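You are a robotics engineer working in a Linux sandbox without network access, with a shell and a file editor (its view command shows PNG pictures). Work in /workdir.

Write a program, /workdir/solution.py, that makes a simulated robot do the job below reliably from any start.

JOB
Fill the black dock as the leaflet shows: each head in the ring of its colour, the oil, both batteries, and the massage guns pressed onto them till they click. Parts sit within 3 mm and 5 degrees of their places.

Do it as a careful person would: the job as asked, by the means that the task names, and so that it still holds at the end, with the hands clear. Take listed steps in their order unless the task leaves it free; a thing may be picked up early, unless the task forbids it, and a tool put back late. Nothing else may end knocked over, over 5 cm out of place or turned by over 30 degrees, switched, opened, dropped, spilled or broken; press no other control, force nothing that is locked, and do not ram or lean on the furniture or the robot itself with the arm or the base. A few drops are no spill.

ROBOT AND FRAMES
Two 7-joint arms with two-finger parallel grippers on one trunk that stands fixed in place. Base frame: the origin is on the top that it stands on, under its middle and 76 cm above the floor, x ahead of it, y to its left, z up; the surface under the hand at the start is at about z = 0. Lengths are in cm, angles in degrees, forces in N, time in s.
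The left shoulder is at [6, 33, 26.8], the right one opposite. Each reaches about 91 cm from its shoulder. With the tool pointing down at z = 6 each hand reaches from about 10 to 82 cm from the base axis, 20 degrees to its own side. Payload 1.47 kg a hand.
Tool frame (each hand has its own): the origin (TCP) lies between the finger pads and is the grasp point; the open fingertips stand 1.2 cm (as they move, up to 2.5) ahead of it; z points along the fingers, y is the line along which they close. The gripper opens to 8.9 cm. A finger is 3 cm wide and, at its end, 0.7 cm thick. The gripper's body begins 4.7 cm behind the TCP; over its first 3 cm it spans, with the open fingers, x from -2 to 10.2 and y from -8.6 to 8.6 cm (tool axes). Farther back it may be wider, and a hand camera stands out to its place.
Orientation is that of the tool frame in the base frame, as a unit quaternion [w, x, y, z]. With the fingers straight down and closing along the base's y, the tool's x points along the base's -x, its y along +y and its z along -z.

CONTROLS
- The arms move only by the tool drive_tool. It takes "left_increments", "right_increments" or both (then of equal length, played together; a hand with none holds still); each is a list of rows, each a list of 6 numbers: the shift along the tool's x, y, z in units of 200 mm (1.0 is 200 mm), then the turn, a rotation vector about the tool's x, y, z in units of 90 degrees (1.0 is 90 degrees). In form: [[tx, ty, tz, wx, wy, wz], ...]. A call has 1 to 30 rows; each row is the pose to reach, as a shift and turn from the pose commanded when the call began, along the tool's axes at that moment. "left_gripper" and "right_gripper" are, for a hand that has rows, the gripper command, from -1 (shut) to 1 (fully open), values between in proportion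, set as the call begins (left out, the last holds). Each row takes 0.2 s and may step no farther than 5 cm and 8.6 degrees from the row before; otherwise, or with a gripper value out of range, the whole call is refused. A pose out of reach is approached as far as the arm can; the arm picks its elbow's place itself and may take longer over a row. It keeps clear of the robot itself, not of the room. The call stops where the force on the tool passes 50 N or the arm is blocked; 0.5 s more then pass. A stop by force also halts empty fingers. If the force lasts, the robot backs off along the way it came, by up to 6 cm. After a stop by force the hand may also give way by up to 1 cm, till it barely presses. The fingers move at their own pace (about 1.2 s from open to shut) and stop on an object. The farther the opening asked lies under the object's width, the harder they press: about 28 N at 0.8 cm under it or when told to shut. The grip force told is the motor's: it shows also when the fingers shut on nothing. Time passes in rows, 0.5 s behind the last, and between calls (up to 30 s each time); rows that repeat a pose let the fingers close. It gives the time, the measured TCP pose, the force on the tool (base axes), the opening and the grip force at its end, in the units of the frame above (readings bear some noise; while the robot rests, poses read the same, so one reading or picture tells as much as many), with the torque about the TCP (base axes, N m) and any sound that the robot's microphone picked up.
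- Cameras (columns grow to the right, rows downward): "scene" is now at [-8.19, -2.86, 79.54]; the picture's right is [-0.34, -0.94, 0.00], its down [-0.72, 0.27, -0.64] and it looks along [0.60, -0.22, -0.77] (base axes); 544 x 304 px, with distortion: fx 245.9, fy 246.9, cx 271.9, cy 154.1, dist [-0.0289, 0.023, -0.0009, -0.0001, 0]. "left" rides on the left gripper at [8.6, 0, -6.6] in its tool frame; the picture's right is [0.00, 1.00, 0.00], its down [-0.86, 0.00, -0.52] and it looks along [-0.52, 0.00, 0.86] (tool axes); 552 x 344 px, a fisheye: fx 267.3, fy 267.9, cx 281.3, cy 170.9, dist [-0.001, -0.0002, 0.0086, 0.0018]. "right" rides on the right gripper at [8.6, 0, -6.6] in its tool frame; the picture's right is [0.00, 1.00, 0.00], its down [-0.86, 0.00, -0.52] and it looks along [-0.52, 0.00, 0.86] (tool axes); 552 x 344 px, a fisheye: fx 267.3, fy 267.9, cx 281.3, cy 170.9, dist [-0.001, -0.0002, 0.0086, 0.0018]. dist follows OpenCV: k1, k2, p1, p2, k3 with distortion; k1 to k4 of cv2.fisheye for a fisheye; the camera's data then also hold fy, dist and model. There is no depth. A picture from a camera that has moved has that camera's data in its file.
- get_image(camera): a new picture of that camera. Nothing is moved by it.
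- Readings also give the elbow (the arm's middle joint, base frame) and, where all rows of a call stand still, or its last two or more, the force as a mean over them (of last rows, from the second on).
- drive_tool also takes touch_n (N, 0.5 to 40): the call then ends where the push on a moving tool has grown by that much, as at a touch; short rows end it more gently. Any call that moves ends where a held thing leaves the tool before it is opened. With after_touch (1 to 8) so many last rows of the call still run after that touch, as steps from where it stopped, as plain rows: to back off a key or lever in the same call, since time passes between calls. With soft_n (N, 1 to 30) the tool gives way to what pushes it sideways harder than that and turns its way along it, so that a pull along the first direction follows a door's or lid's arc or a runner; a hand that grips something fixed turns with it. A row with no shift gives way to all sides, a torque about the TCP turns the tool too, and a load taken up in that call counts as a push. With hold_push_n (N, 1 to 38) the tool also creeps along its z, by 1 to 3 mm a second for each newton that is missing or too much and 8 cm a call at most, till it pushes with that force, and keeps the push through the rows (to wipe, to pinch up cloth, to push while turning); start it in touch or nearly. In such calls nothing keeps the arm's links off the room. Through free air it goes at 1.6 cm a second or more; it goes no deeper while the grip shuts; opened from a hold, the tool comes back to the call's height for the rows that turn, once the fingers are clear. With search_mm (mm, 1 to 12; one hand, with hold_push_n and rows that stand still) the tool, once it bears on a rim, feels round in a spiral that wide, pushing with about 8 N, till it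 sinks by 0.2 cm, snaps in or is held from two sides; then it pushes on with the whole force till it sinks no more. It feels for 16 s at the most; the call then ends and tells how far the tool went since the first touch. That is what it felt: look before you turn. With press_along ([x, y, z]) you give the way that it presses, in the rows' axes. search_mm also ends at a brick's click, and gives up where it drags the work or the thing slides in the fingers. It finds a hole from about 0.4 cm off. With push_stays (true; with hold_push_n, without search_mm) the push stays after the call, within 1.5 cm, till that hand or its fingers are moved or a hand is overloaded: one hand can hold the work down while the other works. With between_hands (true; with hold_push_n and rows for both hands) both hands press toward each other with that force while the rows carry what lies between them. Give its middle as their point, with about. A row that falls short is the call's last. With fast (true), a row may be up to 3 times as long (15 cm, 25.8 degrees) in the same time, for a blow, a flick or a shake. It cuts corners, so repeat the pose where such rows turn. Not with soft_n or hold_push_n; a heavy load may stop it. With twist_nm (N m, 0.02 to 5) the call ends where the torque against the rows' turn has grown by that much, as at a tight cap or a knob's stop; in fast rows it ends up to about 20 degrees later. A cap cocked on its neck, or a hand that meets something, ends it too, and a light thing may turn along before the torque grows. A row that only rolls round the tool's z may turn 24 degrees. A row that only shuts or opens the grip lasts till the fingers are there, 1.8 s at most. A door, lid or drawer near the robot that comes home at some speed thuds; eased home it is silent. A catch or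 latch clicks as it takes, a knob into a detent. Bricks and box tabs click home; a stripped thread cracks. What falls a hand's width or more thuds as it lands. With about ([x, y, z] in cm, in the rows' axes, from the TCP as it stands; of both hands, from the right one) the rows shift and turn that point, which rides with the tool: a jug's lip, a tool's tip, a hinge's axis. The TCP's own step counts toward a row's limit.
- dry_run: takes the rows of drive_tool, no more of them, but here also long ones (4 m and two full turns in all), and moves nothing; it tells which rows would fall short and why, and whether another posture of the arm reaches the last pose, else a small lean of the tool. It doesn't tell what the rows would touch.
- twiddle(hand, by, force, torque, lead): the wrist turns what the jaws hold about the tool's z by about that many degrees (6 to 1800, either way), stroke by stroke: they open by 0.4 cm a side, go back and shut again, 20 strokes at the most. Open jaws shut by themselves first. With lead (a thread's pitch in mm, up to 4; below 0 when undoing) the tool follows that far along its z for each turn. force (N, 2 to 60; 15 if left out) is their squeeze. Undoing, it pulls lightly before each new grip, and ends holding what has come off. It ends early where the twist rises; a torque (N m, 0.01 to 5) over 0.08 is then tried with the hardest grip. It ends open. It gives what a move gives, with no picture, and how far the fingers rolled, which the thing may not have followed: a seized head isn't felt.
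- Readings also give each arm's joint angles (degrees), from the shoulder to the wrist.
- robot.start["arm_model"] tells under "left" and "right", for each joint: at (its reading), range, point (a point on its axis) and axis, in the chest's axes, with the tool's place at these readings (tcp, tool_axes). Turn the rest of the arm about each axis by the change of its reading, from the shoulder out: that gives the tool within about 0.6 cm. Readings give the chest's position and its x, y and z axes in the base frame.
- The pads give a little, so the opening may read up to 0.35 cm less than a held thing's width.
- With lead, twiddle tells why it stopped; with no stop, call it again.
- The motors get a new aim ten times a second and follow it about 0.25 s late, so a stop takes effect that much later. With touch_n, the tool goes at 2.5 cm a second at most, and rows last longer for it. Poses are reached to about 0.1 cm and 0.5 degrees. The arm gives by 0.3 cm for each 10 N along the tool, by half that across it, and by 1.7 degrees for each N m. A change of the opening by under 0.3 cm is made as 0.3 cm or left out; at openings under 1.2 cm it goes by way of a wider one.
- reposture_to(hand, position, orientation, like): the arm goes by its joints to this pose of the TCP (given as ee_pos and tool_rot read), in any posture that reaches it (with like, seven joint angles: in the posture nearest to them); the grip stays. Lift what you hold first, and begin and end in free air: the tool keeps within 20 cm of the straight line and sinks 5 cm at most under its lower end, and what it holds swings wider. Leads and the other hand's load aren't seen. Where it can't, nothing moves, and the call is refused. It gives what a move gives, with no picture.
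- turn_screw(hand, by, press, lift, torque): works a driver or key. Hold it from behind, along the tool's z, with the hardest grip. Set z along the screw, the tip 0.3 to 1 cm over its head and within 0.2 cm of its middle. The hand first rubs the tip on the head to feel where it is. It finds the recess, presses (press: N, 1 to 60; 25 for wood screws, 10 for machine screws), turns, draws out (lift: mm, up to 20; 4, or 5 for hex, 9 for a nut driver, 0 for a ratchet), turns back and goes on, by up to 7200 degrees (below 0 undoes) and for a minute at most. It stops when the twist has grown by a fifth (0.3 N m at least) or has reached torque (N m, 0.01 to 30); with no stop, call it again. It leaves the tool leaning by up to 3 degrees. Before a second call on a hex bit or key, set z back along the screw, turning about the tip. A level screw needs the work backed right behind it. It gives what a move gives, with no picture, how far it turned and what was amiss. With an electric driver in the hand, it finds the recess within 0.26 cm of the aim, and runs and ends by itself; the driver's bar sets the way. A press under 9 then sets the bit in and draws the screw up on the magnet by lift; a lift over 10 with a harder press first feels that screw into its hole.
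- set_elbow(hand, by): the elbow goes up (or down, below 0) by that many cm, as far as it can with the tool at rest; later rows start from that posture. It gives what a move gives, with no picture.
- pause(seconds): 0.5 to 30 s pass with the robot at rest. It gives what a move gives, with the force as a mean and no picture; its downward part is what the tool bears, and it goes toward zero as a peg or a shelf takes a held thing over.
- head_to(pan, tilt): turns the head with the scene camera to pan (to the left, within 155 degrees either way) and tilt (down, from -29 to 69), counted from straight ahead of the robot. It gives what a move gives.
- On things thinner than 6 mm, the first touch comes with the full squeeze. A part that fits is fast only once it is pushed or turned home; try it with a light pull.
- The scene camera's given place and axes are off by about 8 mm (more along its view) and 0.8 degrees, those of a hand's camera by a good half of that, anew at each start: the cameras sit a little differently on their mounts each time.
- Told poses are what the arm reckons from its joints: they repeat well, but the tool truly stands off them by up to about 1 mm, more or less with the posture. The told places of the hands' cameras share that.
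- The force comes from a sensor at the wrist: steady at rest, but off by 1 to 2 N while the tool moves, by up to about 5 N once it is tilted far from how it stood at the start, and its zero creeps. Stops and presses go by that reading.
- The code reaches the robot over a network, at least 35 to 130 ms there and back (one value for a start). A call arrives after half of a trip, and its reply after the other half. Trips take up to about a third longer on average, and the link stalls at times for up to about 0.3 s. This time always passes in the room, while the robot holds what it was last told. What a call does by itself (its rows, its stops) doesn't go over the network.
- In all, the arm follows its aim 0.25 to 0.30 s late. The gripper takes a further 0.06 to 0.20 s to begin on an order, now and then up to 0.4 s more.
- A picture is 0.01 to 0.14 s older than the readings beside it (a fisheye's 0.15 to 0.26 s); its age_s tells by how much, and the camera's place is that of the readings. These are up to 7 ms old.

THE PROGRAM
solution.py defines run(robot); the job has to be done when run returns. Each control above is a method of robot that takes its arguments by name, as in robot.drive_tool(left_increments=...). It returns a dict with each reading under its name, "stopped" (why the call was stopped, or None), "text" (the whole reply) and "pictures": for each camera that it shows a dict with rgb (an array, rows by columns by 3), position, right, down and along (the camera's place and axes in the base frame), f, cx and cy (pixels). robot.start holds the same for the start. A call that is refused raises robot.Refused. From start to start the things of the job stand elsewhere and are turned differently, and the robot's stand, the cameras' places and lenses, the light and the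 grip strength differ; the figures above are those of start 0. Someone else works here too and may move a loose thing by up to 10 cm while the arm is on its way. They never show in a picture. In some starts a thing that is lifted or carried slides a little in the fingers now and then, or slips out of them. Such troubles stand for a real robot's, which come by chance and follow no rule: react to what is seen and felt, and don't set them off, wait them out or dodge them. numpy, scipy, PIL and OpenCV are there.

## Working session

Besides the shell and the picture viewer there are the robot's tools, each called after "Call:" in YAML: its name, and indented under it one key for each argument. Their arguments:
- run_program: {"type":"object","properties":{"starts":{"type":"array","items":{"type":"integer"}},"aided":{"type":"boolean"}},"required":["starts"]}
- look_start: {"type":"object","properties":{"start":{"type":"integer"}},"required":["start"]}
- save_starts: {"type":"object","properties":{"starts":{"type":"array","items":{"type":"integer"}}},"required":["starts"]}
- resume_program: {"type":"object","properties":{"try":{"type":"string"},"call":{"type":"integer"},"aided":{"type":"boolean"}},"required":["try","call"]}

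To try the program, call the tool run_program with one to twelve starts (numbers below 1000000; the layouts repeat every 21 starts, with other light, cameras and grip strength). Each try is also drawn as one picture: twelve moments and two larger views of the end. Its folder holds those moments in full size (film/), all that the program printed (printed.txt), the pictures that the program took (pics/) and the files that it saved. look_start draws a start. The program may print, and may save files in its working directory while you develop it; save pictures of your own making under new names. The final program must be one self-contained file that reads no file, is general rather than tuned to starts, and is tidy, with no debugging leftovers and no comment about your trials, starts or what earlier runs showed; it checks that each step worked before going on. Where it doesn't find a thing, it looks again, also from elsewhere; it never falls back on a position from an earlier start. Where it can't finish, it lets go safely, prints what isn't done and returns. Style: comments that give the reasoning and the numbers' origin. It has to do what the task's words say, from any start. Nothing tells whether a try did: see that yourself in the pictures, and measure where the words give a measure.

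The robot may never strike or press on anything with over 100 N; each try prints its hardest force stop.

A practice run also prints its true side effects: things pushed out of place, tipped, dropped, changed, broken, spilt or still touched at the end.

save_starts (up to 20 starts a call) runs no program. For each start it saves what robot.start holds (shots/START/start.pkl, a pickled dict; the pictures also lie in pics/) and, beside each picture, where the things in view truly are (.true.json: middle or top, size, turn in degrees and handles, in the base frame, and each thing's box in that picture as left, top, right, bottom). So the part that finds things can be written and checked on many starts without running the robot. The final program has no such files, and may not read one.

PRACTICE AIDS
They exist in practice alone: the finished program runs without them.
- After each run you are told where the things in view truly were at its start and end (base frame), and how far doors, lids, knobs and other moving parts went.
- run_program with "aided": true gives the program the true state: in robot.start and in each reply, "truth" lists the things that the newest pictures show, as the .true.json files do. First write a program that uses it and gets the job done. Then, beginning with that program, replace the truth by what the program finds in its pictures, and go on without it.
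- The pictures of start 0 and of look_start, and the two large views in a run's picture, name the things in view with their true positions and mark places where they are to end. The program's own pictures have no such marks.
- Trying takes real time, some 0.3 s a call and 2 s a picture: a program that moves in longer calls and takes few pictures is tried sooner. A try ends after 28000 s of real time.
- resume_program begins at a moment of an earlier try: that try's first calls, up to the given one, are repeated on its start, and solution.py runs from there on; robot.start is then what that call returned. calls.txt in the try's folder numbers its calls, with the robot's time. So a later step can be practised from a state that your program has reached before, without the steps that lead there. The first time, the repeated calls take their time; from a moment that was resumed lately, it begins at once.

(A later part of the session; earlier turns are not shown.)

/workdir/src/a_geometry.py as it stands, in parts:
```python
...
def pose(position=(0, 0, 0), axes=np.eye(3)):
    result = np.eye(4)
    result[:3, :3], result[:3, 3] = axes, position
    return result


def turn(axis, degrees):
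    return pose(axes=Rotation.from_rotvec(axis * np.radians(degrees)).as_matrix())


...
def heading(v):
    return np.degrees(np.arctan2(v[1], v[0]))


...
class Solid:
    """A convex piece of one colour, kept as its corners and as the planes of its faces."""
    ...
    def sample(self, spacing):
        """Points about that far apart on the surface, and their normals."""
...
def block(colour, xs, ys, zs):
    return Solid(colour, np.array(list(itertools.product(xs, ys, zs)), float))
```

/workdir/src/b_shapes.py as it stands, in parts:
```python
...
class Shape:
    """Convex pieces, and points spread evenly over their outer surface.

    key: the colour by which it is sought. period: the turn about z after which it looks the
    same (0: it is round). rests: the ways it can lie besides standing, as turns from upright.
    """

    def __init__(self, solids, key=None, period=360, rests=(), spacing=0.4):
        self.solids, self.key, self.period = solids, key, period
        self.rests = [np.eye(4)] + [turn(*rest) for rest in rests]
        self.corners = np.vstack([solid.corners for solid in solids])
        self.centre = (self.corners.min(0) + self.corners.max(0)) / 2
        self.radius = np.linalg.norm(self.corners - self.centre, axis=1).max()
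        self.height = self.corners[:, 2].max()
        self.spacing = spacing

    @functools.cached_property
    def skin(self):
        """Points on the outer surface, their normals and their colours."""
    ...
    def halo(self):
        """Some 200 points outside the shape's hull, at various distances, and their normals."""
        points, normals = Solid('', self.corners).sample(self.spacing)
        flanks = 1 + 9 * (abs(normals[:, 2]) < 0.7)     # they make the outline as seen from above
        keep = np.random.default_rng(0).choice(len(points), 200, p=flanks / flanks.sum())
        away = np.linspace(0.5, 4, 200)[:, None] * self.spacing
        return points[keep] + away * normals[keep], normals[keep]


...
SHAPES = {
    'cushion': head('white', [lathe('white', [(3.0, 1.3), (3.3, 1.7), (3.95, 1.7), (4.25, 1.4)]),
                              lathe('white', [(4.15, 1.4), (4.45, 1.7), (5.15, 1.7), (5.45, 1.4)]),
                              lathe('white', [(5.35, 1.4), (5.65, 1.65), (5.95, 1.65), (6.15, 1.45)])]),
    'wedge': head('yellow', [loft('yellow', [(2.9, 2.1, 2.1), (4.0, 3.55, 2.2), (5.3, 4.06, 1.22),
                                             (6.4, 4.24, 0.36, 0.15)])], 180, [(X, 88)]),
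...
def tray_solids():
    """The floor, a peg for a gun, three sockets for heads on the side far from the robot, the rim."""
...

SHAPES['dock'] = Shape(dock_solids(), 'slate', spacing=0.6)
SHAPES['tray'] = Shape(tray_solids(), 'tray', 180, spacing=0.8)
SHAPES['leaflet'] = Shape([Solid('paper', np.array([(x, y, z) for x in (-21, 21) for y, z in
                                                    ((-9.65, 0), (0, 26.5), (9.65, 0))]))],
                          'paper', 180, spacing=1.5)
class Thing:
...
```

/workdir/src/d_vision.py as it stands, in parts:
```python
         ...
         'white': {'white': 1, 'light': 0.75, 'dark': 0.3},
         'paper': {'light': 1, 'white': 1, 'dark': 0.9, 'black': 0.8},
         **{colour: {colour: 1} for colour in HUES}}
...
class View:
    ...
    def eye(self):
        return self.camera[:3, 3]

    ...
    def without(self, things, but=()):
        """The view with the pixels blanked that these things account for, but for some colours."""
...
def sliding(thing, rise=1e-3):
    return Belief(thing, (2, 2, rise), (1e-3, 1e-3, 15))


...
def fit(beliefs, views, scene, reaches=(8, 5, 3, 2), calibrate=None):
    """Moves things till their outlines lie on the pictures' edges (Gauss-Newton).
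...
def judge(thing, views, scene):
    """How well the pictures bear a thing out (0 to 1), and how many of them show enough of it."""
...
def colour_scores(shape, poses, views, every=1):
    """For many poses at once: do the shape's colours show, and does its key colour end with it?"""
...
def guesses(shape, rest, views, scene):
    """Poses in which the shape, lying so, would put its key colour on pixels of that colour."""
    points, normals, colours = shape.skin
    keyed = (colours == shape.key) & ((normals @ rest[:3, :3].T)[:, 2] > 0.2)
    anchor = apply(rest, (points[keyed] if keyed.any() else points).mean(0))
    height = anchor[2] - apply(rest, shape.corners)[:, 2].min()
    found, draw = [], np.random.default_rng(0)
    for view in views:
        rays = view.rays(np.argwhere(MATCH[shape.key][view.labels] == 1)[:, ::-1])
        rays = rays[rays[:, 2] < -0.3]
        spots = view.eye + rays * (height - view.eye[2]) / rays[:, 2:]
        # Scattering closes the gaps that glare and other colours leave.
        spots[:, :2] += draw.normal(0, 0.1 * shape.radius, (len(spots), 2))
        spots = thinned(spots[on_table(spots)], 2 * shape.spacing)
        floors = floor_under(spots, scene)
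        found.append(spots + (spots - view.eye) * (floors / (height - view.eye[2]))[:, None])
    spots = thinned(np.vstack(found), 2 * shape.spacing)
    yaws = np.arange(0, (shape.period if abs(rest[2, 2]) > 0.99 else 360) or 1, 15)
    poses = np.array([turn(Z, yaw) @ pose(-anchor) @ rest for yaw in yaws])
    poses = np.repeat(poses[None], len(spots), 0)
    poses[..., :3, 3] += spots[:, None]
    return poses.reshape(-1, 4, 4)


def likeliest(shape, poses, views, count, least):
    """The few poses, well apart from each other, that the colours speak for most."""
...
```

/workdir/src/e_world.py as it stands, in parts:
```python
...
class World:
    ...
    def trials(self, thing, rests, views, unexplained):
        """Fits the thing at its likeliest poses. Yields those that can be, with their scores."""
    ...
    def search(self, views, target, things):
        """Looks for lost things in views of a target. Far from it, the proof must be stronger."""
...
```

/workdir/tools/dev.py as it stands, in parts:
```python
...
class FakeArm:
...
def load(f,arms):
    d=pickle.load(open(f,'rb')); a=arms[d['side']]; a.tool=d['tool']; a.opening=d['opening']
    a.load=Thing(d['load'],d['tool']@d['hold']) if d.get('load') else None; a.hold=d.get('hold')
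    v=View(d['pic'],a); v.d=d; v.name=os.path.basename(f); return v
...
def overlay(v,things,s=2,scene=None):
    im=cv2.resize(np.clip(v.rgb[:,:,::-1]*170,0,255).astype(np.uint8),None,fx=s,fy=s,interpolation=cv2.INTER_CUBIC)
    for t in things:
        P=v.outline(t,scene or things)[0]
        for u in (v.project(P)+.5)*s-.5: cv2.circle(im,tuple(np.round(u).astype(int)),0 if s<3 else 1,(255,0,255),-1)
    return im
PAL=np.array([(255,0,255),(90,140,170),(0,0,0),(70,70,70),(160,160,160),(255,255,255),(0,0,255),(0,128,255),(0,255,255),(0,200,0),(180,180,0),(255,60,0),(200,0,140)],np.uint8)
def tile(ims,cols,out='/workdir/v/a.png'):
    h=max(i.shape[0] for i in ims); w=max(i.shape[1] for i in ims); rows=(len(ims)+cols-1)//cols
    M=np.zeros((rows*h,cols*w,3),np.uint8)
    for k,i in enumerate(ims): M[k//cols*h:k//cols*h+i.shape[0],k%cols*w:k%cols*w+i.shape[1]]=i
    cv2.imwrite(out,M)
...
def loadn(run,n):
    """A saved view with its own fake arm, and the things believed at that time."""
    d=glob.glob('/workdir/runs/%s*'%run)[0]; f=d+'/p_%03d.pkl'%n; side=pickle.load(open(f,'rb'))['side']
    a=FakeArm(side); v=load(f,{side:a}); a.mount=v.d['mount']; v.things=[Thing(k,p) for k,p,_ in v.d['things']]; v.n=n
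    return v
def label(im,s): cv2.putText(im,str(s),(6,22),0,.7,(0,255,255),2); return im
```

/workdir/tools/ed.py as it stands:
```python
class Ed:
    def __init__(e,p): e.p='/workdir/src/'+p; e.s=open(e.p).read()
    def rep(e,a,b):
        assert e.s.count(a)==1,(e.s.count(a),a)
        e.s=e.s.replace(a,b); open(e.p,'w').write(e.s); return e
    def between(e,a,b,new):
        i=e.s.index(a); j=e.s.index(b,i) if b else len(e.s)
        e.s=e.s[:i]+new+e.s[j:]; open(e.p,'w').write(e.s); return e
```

View /workdir/v/a.png

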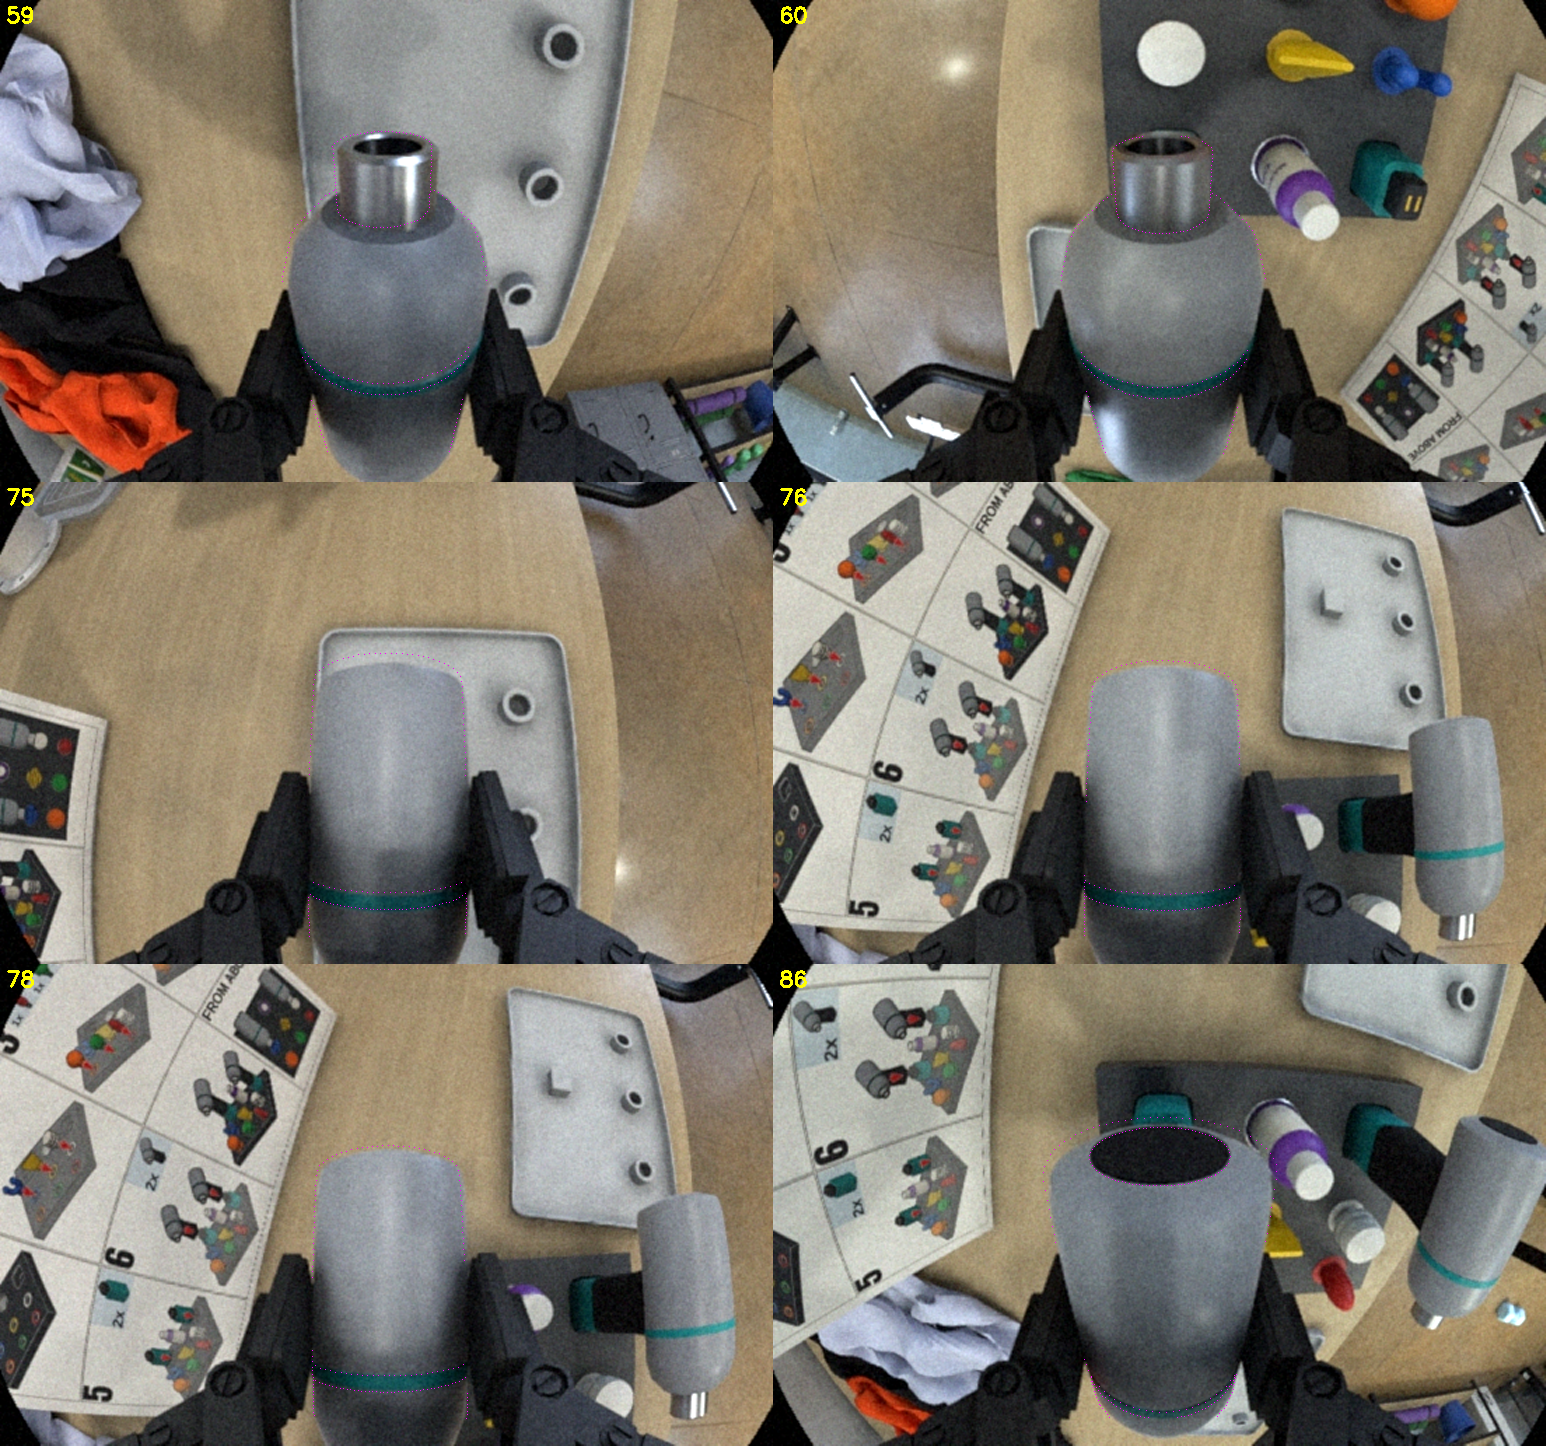

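View /workdir/v/b.png

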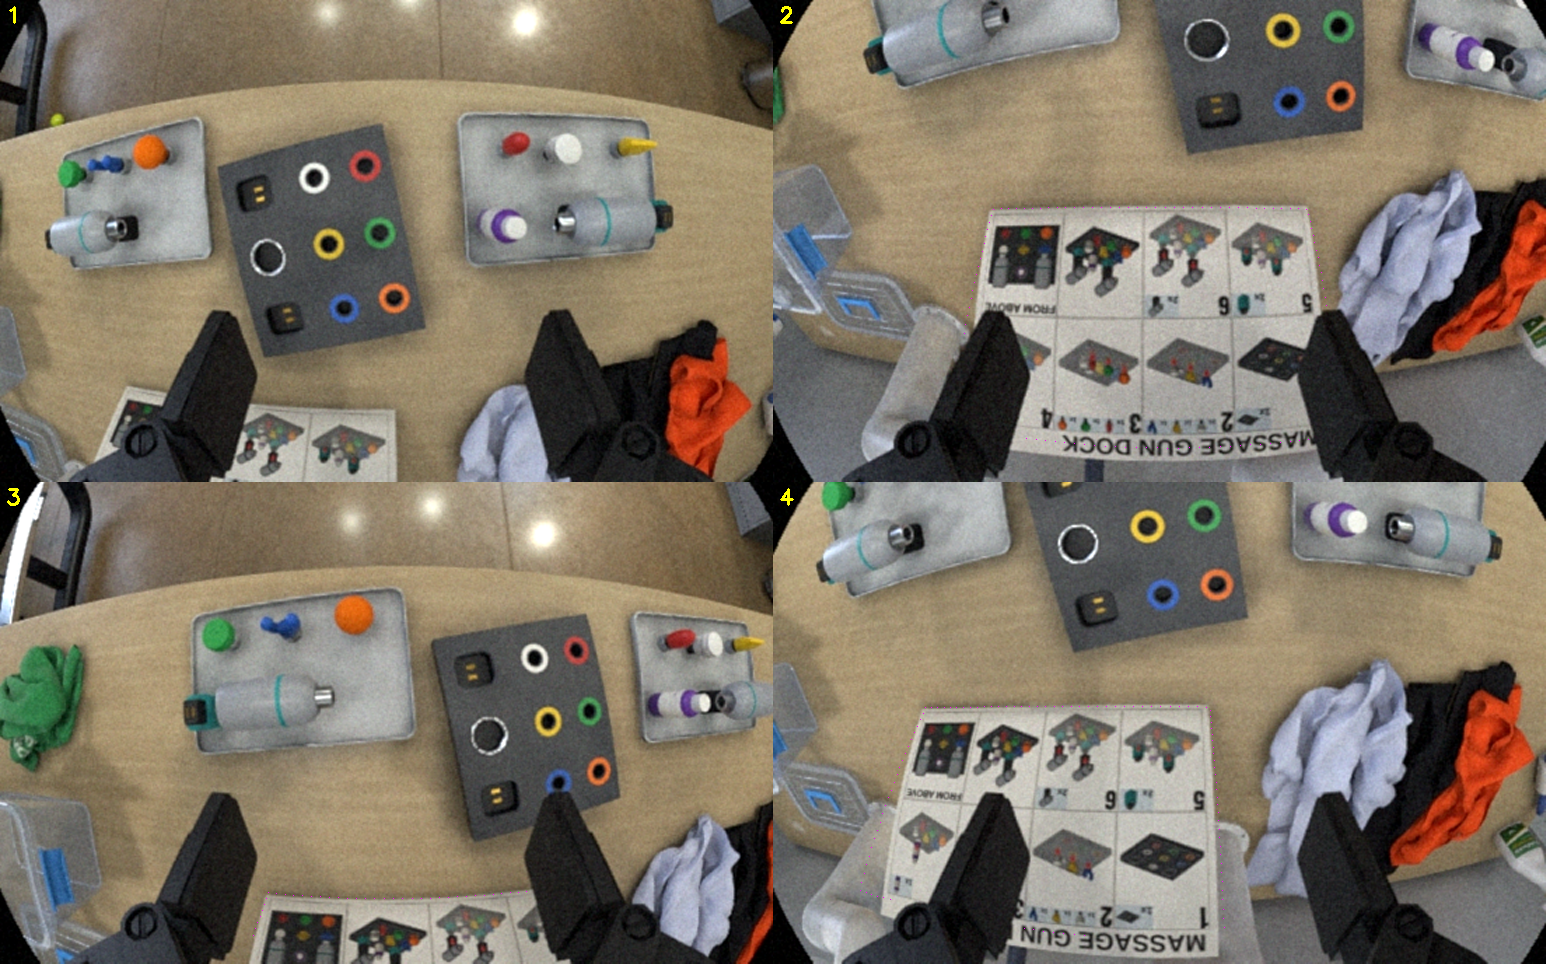

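```bash
cd /workdir; cat > /tmp/a.py <<'E'
exec(open('/workdir/tools/dev.py').read())
V=[loadn('015',n) for n in (2,4,3,76,86,60)]
for v in V: v.arm.mount=V[-1].arm.mount
t=[u for u in V[0].d['truth'] if 'leaflet' in u['name']][0]; print(t)
base=pose([*t['centre'][:2],0])@turn(Z,t['yaw'])
def mk(w,front,top,h): return Shape([Solid('paper',np.array([(x,y,z) for x in (-w,w) for y,z in ((-front,0),(top,h),(9.65,0))]))],'paper',360,spacing=1.5)
res=[]
for top in np.arange(0,7,.5):
  for h in (26,26.5):
    th=Thing('leaflet',base,mk(21,9.65,top,h)); res.append((judge(th,V[:2],[])[0],top,h))
print(sorted(res)[::-1][:5])
_,top,h=max(res)
th=Thing('leaflet',base,mk(21,9.65,top,h)); fit([sliding(th)],V[:2],[],(8,5,3,2)); print(th.pose[:3,3],heading(th.pose[:3,0]),[judge(th,[v],[]) for v in V])
tile([label(overlay(v,[th],s=1.4),v.n) for v in V[:2]]+[cv2.resize(PAL[v.labels],None,fx=1.4,fy=1.4,interpolation=0) for v in V[:2]],2)
E
python /tmp/a.py
```

```text
{'name': 'massage gun dock leaflet', 'centre': [23.8, -9.4, 13.3], 'size': [42.0, 19.3, 26.5], 'yaw': 90.0, 'tilt': 0, 'foot_top_z': [0.0, 26.5]}
[(np.float64(0.4948352188883424), np.float64(5.0), 26), (np.float64(0.49334821428571424), np.float64(5.0), 26.5), (np.float64(0.4863886113886115), np.float64(4.5), 26), (np.float64(0.4719298245614035), np.float64(4.0), 26.5), (np.float64(0.46698513800424635), np.float64(5.5), 26.5)]
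[23.45 -9.46  0.  ] 90.87225684868743 [(np.float64(0.6706451612903226), np.int64(1)), (np.float64(0.6593939393939394), np.int64(1)), (np.float64(0.9348290598290598), np.int64(0)), (np.float64(0.6713391739674592), np.int64(1)), (np.float64(0.4505494505494505), np.int64(0)), (np.float64(0.3192307692307692), np.int64(0))]
```

View /workdir/v/a.png

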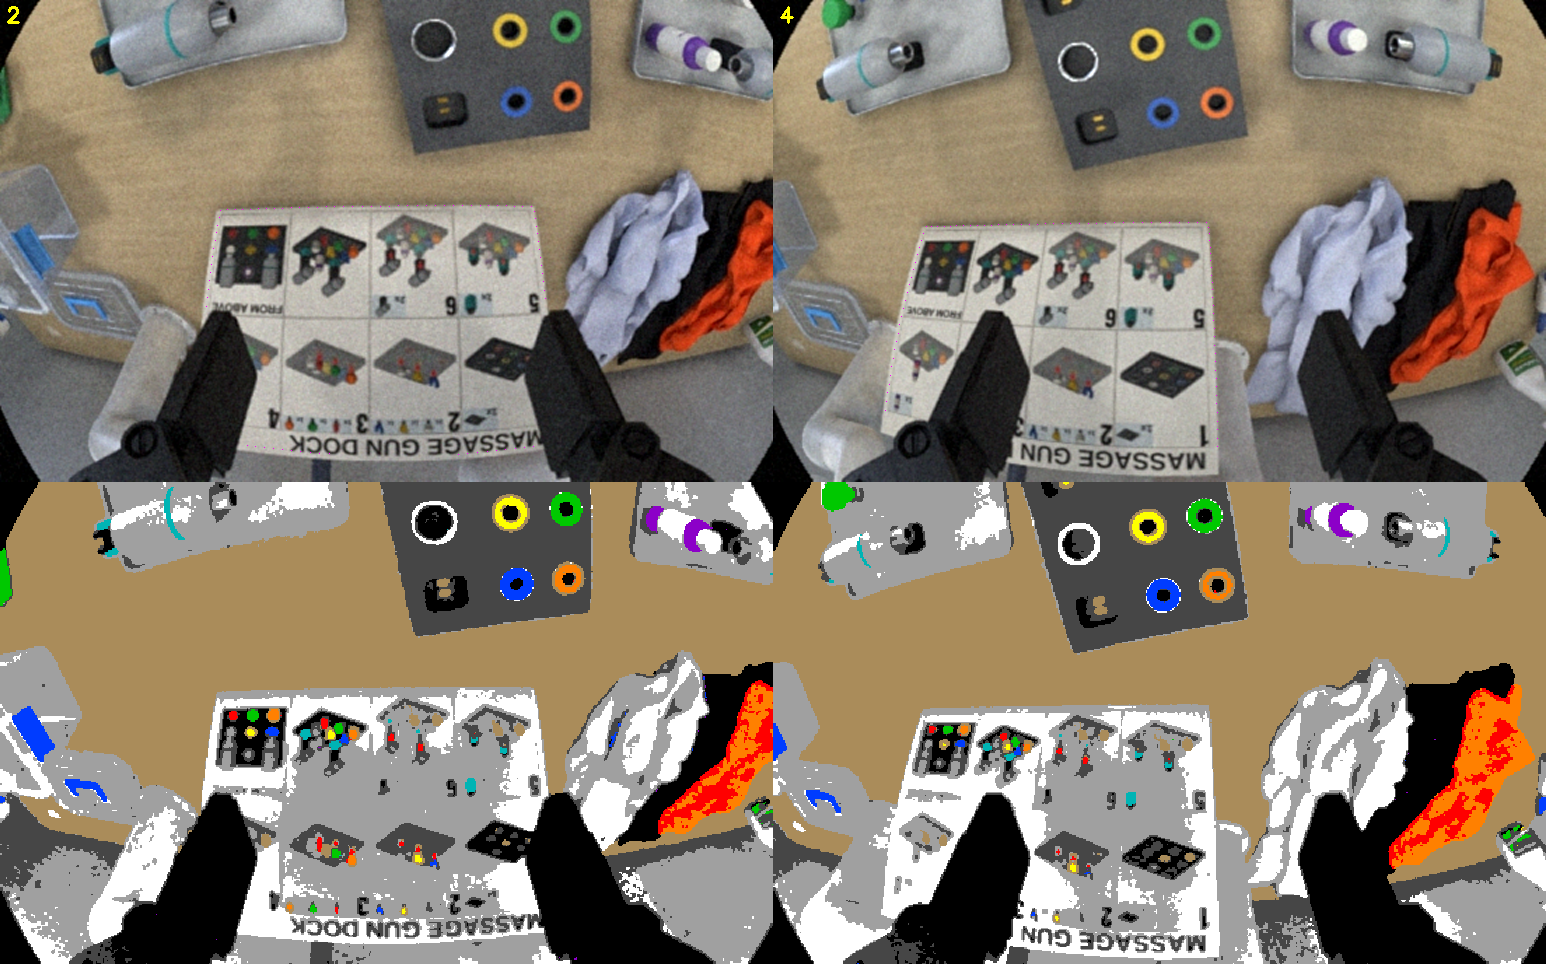

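```bash
cd /workdir; cat > /tmp/a.py <<'E'
exec(open('/workdir/tools/dev.py').read())
V=[loadn('015',n) for n in (2,4,3,76,86,60)]
for v in V: v.arm.mount=V[-1].arm.mount
t=[u for u in V[0].d['truth'] if 'leaflet' in u['name']][0]
base=pose([*t['centre'][:2],0])@turn(Z,t['yaw'])
def mk(w,front,top,h): return Shape([Solid('paper',np.array([(x,y,z) for x in (-w,w) for y,z in ((-front,0),(top,h),(9.65,0))]))],'paper',360,spacing=1.5)
for top in np.arange(4.5,8,.5):
    th=Thing('leaflet',base,mk(21,9.65,top,26.5)); fit([sliding(th)],V[:2],[],(8,5,3,2)); print(top,th.pose[:3,3],heading(th.pose[:3,0]).round(1),['%.2f'%judge(th,[v],[])[0] for v in V])
E
python /tmp/a.py
```

```text
4.5 [23.44 -9.42  0.  ] 90.9 ['0.61', '0.80', '0.66', '0.61', '0.53', '0.27']
5.0 [23.45 -9.43  0.  ] 90.8 ['0.68', '0.74', '0.83', '0.63', '0.46', '0.27']
5.5 [23.43 -9.49  0.  ] 90.9 ['0.74', '0.70', '0.66', '0.61', '0.46', '0.29']
6.0 [23.43 -9.53 -0.  ] 90.9 ['0.77', '0.77', '0.81', '0.65', '0.56', '0.35']
6.5 [23.43 -9.57 -0.  ] 91.0 ['0.66', '0.75', '0.63', '0.53', '0.57', '0.35']
7.0 [23.43 -9.6  -0.  ] 91.0 ['0.67', '0.76', '0.76', '0.55', '0.67', '0.39']
7.5 [23.43 -9.62 -0.  ] 90.9 ['0.68', '0.67', '0.74', '0.65', '0.72', '0.40']
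```

```bash
cd /workdir; cat > /tmp/e.py <<'E'
exec(open('/workdir/tools/ed.py').read())
Ed('b_shapes.py').between("SHAPES['leaflet']","class Thing","""# The leaflet is a board that leans back on a strut.
SHAPES['leaflet'] = Shape([Solid('paper', np.array([(x, y, z) for x in (-21, 21) for y, z in
                                                    ((-9.65, 0), (6.2, 26.5), (9.65, 0))]))],
                          'paper', spacing=1.5)


""")
E
python /tmp/e.py; cat > /tmp/a.py <<'E'
exec(open('/workdir/tools/dev.py').read())
def test(v,tag):
    t=[u for u in v.d['truth'] if 'leaflet' in u['name']][0]; W=World(); t0=time.time()
    W.search([v],np.array([32,-12,5]),[W.dock,W.leaflet]); L=W.leaflet
    base=Thing('leaflet',pose([*t['centre'][:2],0])@turn(Z,t['yaw'])); cs=colour_scores(base.shape,base.pose[None],[v.without(v.blockers)]); fit([sliding(base)],[v],[])
    print(tag,L in W.things,L.pose[:3,3],heading(L.pose[:3,0]).round(),judge(L,[v],[]),t['centre'],t['yaw'],'true',cs,judge(base,[v],[]),'%.0fs'%(time.time()-t0))
for n in (2,4,1): test(loadn('015',n),n)
for d in sorted(glob.glob('/workdir/runs/014_*')): test(load(d+'/p_o1.pkl',{'right':FakeArm('right')}),d[-8:])
E
python /tmp/a.py
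```

```text
2 False [0. 0. 0.] 0.0 (np.float64(0.3060810810810811), np.int64(1)) [23.8, -9.4, 13.3] 90.0 true [0.71] (np.float64(0.711669921875), np.int64(1)) 2s
4 False [0. 0. 0.] 0.0 (np.float64(0.2734038800705468), np.int64(1)) [23.8, -9.4, 13.3] 90.0 true [0.3] (np.float64(0.702499426736987), np.int64(1)) 1sTraceback (most recent call last):
  File "/tmp/a.py", line 7, in <module>
    for n in (2,4,1): test(loadn('015',n),n)
                      ~~~~^^^^^^^^^^^^^^^^^^
  File "/tmp/a.py", line 3, in test
    t=[u for u in v.d['truth'] if 'leaflet' in u['name']][0]; W=World(); t0=time.time()
      ~~~~~~~~~~~~~~~~~~~~~~~~~~~~~~~~~~~~~~~~~~~~~~~~~~~^^^
IndexError: list index out of range
```

```bash
cd /workdir; cat > /tmp/e.py <<'E'
exec(open('/workdir/tools/ed.py').read())
b=Ed('b_shapes.py')
b.between("# The leaflet is a board","class Thing","""

""")
b.rep("""SHAPES['tray'] = Shape(tray_solids(), 'tray', 180, spacing=0.8)
""","""SHAPES['tray'] = Shape(tray_solids(), 'tray', 180, spacing=0.8)
SHAPES['leaflet'] = Shape(leaflet_solids(), 'paper', spacing=1.0)
""")
b.rep("""SHAPES['dock'] = """,'''def leaflet_solids():
    """A board that leans back on a strut. Only its foot stands out against the table."""
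    return [Solid(colour, np.array([(x, y, z) for x in (-21, 21) for y, z in outline]))
            for colour, outline in (('paper', ((-9.65, 0), (-5.5, 7), (-5.5, 0))),
                                    ('', ((-5.5, 0), (-5.5, 7), (6.2, 26.5), (9.65, 0))))]


SHAPES['dock'] = ''')
b.rep("""        points, normals = Solid('', self.corners).sample(self.spacing)
""","""        hull = Solid('', np.vstack([solid.corners for solid in self.solids if solid.colour]))
        points, normals = hull.sample(self.spacing)
""")
E
python /tmp/e.py; sed -i 's/(2,4,1)/(2,4,3)/' /tmp/a.py; python /tmp/a.py; sed -n '/^SHAPES..dock/,/^class Thing/p' src/b_shapes.py
```

```text
2 True [ 34.52 -56.88   0.  ] 29.0 (np.float64(0.6153846153846154), np.int64(1)) [23.8, -9.4, 13.3] 90.0 true [0.43] (np.float64(0.7217366946778712), np.int64(1)) 2s
4 False [0. 0. 0.] 0.0 (np.float64(0.2195596590909091), np.int64(1)) [23.8, -9.4, 13.3] 90.0 true [0.51] (np.float64(0.7602770838064957), np.int64(1)) 2s
3 False [0. 0. 0.] 0.0 (0, 0) [23.8, -9.4, 13.3] 90.0 true [0.49] (np.float64(0.8194805194805195), np.int64(1)) 2s
_start20 False [0. 0. 0.] 0.0 (np.float64(0.08333333333333333), np.int64(1)) [23.2, -8.9, 13.3] 85.0 true [0.36] (np.float64(0.8105263157894739), np.int64(1)) 2s
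_start23 False [0. 0. 0.] 0.0 (np.float64(0.13014492753623189), np.int64(1)) [25.2, -14.5, 13.3] 88.0 true [0.33] (np.float64(0.8780000000000002), np.int64(1)) 2s
_start26 False [0. 0. 0.] 0.0 (np.float64(0.13936170212765955), np.int64(1)) [31.3, -15.3, 13.3] 77.0 true [0.57] (np.float64(0.7035814889336016), np.int64(1)) 2s
_start35 False [0. 0. 0.] 0.0 (np.float64(0.12473404255319148), np.int64(1)) [23.0, -8.5, 13.3] 96.0 true [0.29] (np.float64(0.7845892857142858), np.int64(1)) 2s
_start39 False [0. 0. 0.] 0.0 (np.float64(0.08517786561264823), np.int64(1)) [26.5, -14.8, 13.3] 100.0 true [0.41] (np.float64(0.7623716280980419), np.int64(1)) 2s
4_start7 False [0. 0. 0.] 0.0 (np.float64(0.2058510638297872), np.int64(1)) [28.4, -13.9, 13.3] 73.0 true [0.46] (np.float64(0.808360186179735), np.int64(1)) 2s
SHAPES['dock'] = Shape(dock_solids(), 'slate', spacing=0.6)
SHAPES['tray'] = Shape(tray_solids(), 'tray', 180, spacing=0.8)
SHAPES['leaflet'] = Shape(leaflet_solids(), 'paper', spacing=1.0)


class Thing:
```

```bash
cd /workdir; cat > /tmp/e.py <<'E'
exec(open('/workdir/tools/ed.py').read())
b=Ed('b_shapes.py')
b.between("def leaflet_solids","SHAPES['dock'] = ",'''def leaflet_solids():
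    """A board that leans back on a strut. It is told by how its foot stands out against the table."""
    board = [Solid(colour, np.array([(x, y, z) for x in (-21, 21) for y, z in outline]))
             for colour, outline in (('paper', ((-9.65, 0), (-6.7, 5), (-6.7, 0))),
                                     ('', ((-6.7, 0), (-6.7, 5), (6.2, 26.5), (9.65, 0))))]
    return board + [block('table', (-23, 23), (-12.5, -8), (0, 0.02)),
                    block('', (-24, 24), (-13.5, -7), (0, 0.01))]


''')
b.rep("""        hull = Solid('', np.vstack([solid.corners for solid in self.solids if solid.colour]))
        points, normals = hull.sample(self.spacing)
""","""        points, normals = Solid('', self.corners).sample(self.spacing)
""")
Ed('d_vision.py').rep("""'dark': 0.9, 'black': 0.8},""","""'dark': 0.9, 'black': 0.8}, 'table': {'wood': 1},""")
E
python /tmp/e.py; python /tmp/a.py
```

```text
2 False [0. 0. 0.] 0.0 (np.float64(0.1228620019436346), np.int64(1)) [23.8, -9.4, 13.3] 90.0 true [0.45] (np.float64(0.8422535211267606), np.int64(1)) 2s
4 False [0. 0. 0.] 0.0 (np.float64(0.10918626827717738), np.int64(1)) [23.8, -9.4, 13.3] 90.0 true [0.28] (np.float64(0.8411428571428572), np.int64(1)) 1s
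3 False [0. 0. 0.] 0.0 (0, 0) [23.8, -9.4, 13.3] 90.0 true [0.81] (np.float64(0.8593750000000002), np.int64(1)) 2s
_start20 False [0. 0. 0.] 0.0 (np.float64(0.09204545454545454), np.int64(1)) [23.2, -8.9, 13.3] 85.0 true [0.33] (np.float64(0.8779941002949854), np.int64(1)) 2s
_start23 False [0. 0. 0.] 0.0 (np.float64(0.12531328320802004), np.int64(1)) [25.2, -14.5, 13.3] 88.0 true [0.26] (np.float64(0.9409090909090909), np.int64(1)) 2s
_start26 False [0. 0. 0.] 0.0 (np.float64(0.020795454545454544), np.int64(1)) [31.3, -15.3, 13.3] 77.0 true [0.5] (np.float64(0.7451240481454187), np.int64(1)) 2s
_start35 False [0. 0. 0.] 0.0 (np.float64(0.06340269277845775), np.int64(1)) [23.0, -8.5, 13.3] 96.0 true [0.39] (np.float64(0.8278146823369102), np.int64(1)) 2s
_start39 False [0. 0. 0.] 0.0 (np.float64(0.09210526315789473), np.int64(1)) [26.5, -14.8, 13.3] 100.0 true [0.2] (np.float64(0.839940682155215), np.int64(1)) 2s
4_start7 False [0. 0. 0.] 0.0 (np.float64(0.09645042839657281), np.int64(1)) [28.4, -13.9, 13.3] 73.0 true [0.48] (np.float64(0.8750809061488672), np.int64(1)) 2s
```

```bash
cd /workdir; cat > /tmp/e.py <<'E'
exec(open('/workdir/tools/ed.py').read())
b=Ed('b_shapes.py')
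b.rep("""        points, normals = Solid('', self.corners).sample(self.spacing)
""","""        hull = Solid('', np.vstack([solid.corners for solid in self.solids if solid.colour]))
        points, normals = hull.sample(self.spacing)
""")
E
python /tmp/e.py; python /tmp/a.py
```

```text
2 True [24.25 -9.18  0.  ] 91.0 (np.float64(0.17043427230046948), np.int64(1)) [23.8, -9.4, 13.3] 90.0 true [0.64] (np.float64(0.8422535211267606), np.int64(1)) 2s
4 True [23.53 -9.39  0.  ] 91.0 (np.float64(0.14685714285714288), np.int64(1)) [23.8, -9.4, 13.3] 90.0 true [0.66] (np.float64(0.8411428571428572), np.int64(1)) 1s
3 False [0. 0. 0.] 0.0 (0, 0) [23.8, -9.4, 13.3] 90.0 true [0.23] (np.float64(0.8593750000000002), np.int64(1)) 2s
_start20 False [0. 0. 0.] 0.0 (np.float64(0.09204545454545454), np.int64(1)) [23.2, -8.9, 13.3] 85.0 true [0.62] (np.float64(0.8779941002949854), np.int64(1)) 2s
_start23 False [0. 0. 0.] 0.0 (np.float64(0.12531328320802004), np.int64(1)) [25.2, -14.5, 13.3] 88.0 true [0.76] (np.float64(0.9409090909090909), np.int64(1)) 2s
_start26 True [ 30.93 -15.59   0.  ] 77.0 (np.float64(0.13009049773755657), np.int64(1)) [31.3, -15.3, 13.3] 77.0 true [0.58] (np.float64(0.7451240481454187), np.int64(1)) 2s
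_start35 False [0. 0. 0.] 0.0 (np.float64(0.06340269277845775), np.int64(1)) [23.0, -8.5, 13.3] 96.0 true [0.55] (np.float64(0.8278146823369102), np.int64(1)) 2s
_start39 False [0. 0. 0.] 0.0 (np.float64(0.09210526315789473), np.int64(1)) [26.5, -14.8, 13.3] 100.0 true [0.74] (np.float64(0.839940682155215), np.int64(1)) 2s
4_start7 False [0. 0. 0.] 0.0 (np.float64(0.09645042839657281), np.int64(1)) [28.4, -13.9, 13.3] 73.0 true [0.75] (np.float64(0.8750809061488672), np.int64(1)) 2s
```

```bash
cd /workdir; cat > /tmp/b.py <<'E'
exec(open('/workdir/tools/dev.py').read())
for d in sorted(glob.glob('/workdir/runs/014_*')):
    v=load(d+'/p_o1.pkl',{'right':FakeArm('right')}); t=[u for u in v.d['truth'] if 'leaflet' in u['name']][0]
    W=World(); W.search([v],np.array([56,-22,0]),[W.dock]); L=W.leaflet; un=[v.without(v.blockers+W.things)]
    P=guesses(L.shape,np.eye(4),un,[]); base=pose([*t['centre'][:2],0])@turn(Z,t['yaw'])
    best=likeliest(L.shape,P,un,12,.12); print(t['centre'],t['yaw'],len(P),colour_scores(L.shape,base[None],un),judge(Thing('leaflet',base),[v],[]))
    for p in best[:5]: print('   ',p[:3,3],heading(p[:3,0]).round(),colour_scores(L.shape,p[None],un))
    print([(round(s,2),p[:3,3]) for s,p in W.trials(L,L.shape.rests[:1],[v],un)])
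E
python /tmp/b.py
```

```text
[23.2, -8.9, 13.3] 85.0 30456 [0.62] (np.float64(0.7824355971896956), np.int64(1))
    [45.21 24.32 -0.  ] -165.0 [0.99]
    [53.07 16.28 -0.  ] -150.0 [0.97]
    [ 51.57 -38.17  -0.  ] -75.0 [0.93]
    [58.94 22.76 -0.  ] 180.0 [0.93]
    [ 55.32 -50.16  -0.  ] -75.0 [0.9]
[(np.float64(0.29), array([ 55.08, -48.46,  -0.16])), (np.float64(0.02), array([ 48.21, -14.67,   0.25]))]
[25.2, -14.5, 13.3] 88.0 31176 [0.76] (np.float64(0.0), np.int64(1))
    [52.97 18.94 -0.  ] -150.0 [0.98]
    [41.17 23.41 -0.  ] -165.0 [0.92]
    [62.69 15.06 -0.  ] 180.0 [0.89]
    [ 54.77 -51.54  -0.  ] -75.0 [0.88]
    [59.7  16.82 -0.  ] 120.0 [0.83]
[(np.float64(0.0), array([ 55.3 , -51.69,  -0.09])), (np.float64(0.25), array([ 51.13, -42.09,   0.16]))]
[31.3, -15.3, 13.3] 77.0 30576 [0.58] (np.float64(0.8050722831505484), np.int64(1))
    [54.26 11.3  -0.  ] -165.0 [0.99]
    [49.59 24.93 -0.  ] 180.0 [0.96]
    [62.39 17.91 -0.  ] -135.0 [0.95]
    [38.41 21.77 -0.  ] 180.0 [0.93]
    [61.71 15.43 -0.  ] 165.0 [0.91]
[(np.float64(0.88), array([ 30.93, -15.59,  -0.6 ]))]
[23.0, -8.5, 13.3] 96.0 29664 [0.55] (np.float64(0.12822347129960823), np.int64(1))
    [48.34 23.94 -0.  ] -165.0 [0.98]
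    [47.84 14.01 -0.  ] 180.0 [0.97]
    [57.65 15.2  -0.  ] -120.0 [0.95]
    [ 54.27 -47.55  -0.  ] -75.0 [0.93]
    [63.15 21.79 -0.  ] -135.0 [0.91]
[]
[26.5, -14.8, 13.3] 100.0 30120 [0.74] (np.float64(0.0), np.int64(1))
    [54.02 16.83 -0.  ] -165.0 [1.]
    [43.69 22.84 -0.  ] -165.0 [0.98]
    [64.37 16.97 -0.  ] -165.0 [0.91]
    [54.14 17.45 -0.  ] -105.0 [0.9]
    [58.2  17.62 -0.  ] 135.0 [0.89]
[(np.float64(0.0), array([55.14, 18.34,  0.08]))]
[28.4, -13.9, 13.3] 73.0 31080 [0.75] (np.float64(0.3030864197530864), np.int64(1))
    [55.07 17.1  -0.  ] -165.0 [0.99]
    [44.27 22.11 -0.  ] -165.0 [0.98]
    [ 55.34 -47.53  -0.  ] -75.0 [0.91]
    [64.77 20.42 -0.  ] -135.0 [0.91]
    [59.13 18.4  -0.  ] 135.0 [0.87]
[(np.float64(0.42), array([73.39, 26.95, -0.22]))]
```

```bash
cd /workdir; cat > /tmp/e.py <<'E'
exec(open('/workdir/tools/ed.py').read())
b=Ed('b_shapes.py')
b.rep('''    same (0: it is round). rests: the ways it can lie besides standing, as turns from upright.
    """

    def __init__(self, solids, key=None, period=360, rests=(), spacing=0.4):
        self.solids, self.key, self.period = solids, key, period
''','''    same (0: it is round). rests: the ways it can lie besides standing, as turns from upright.
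    yaws: the turns at which it is sought, if not all.
    """

    def __init__(self, solids, key=None, period=360, rests=(), spacing=0.4, yaws=None):
        self.solids, self.key, self.period, self.yaws = solids, key, period, yaws
''')
b.rep("SHAPES['leaflet'] = Shape(leaflet_solids(), 'paper', spacing=1.0)","SHAPES['leaflet'] = Shape(leaflet_solids(), 'paper', spacing=1.0, yaws=range(50, 131, 5))     # it faces the work")
Ed('d_vision.py').rep("yaws = np.arange(0, (shape.period if abs(rest[2, 2]) > 0.99 else 360) or 1, 15)","yaws = shape.yaws or range(0, (shape.period if abs(rest[2, 2]) > 0.99 else 360) or 1, 15)")
E
python /tmp/e.py; python /tmp/a.py
```

```text
2 True [24.25 -9.18  0.  ] 91.0 (np.float64(0.17043427230046948), np.int64(1)) [23.8, -9.4, 13.3] 90.0 true [0.64] (np.float64(0.8422535211267606), np.int64(1)) 2s
4 True [23.48 -9.4   0.  ] 91.0 (np.float64(0.108), np.int64(1)) [23.8, -9.4, 13.3] 90.0 true [0.66] (np.float64(0.8411428571428572), np.int64(1)) 1s
3 True [23.64 -9.01  0.  ] 91.0 (np.float64(0.8924398625429554), np.int64(1)) [23.8, -9.4, 13.3] 90.0 true [0.23] (np.float64(0.8593750000000002), np.int64(1)) 1s
_start20 True [ 22.81 -11.49   0.  ] 85.0 (np.float64(0.8638311688311688), np.int64(1)) [23.2, -8.9, 13.3] 85.0 true [0.62] (np.float64(0.8779941002949854), np.int64(1)) 1s
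_start23 True [ 24.48 -12.34   0.  ] 87.0 (np.float64(0.8752795031055901), np.int64(1)) [25.2, -14.5, 13.3] 88.0 true [0.76] (np.float64(0.9409090909090909), np.int64(1)) 1s
_start26 True [ 30.93 -15.59   0.  ] 77.0 (np.float64(0.13009049773755657), np.int64(1)) [31.3, -15.3, 13.3] 77.0 true [0.58] (np.float64(0.7451240481454187), np.int64(1)) 1s
_start35 True [ 22.89 -10.92   0.  ] 96.0 (np.float64(0.7458532695374801), np.int64(1)) [23.0, -8.5, 13.3] 96.0 true [0.55] (np.float64(0.8278146823369102), np.int64(1)) 1s
_start39 True [ 26.01 -15.45   0.  ] 99.0 (np.float64(0.7237394957983193), np.int64(1)) [26.5, -14.8, 13.3] 100.0 true [0.74] (np.float64(0.839940682155215), np.int64(1)) 1s
4_start7 True [ 29.73 -10.25   0.  ] 73.0 (np.float64(0.6738505747126438), np.int64(1)) [28.4, -13.9, 13.3] 73.0 true [0.75] (np.float64(0.8750809061488672), np.int64(1)) 1s
```

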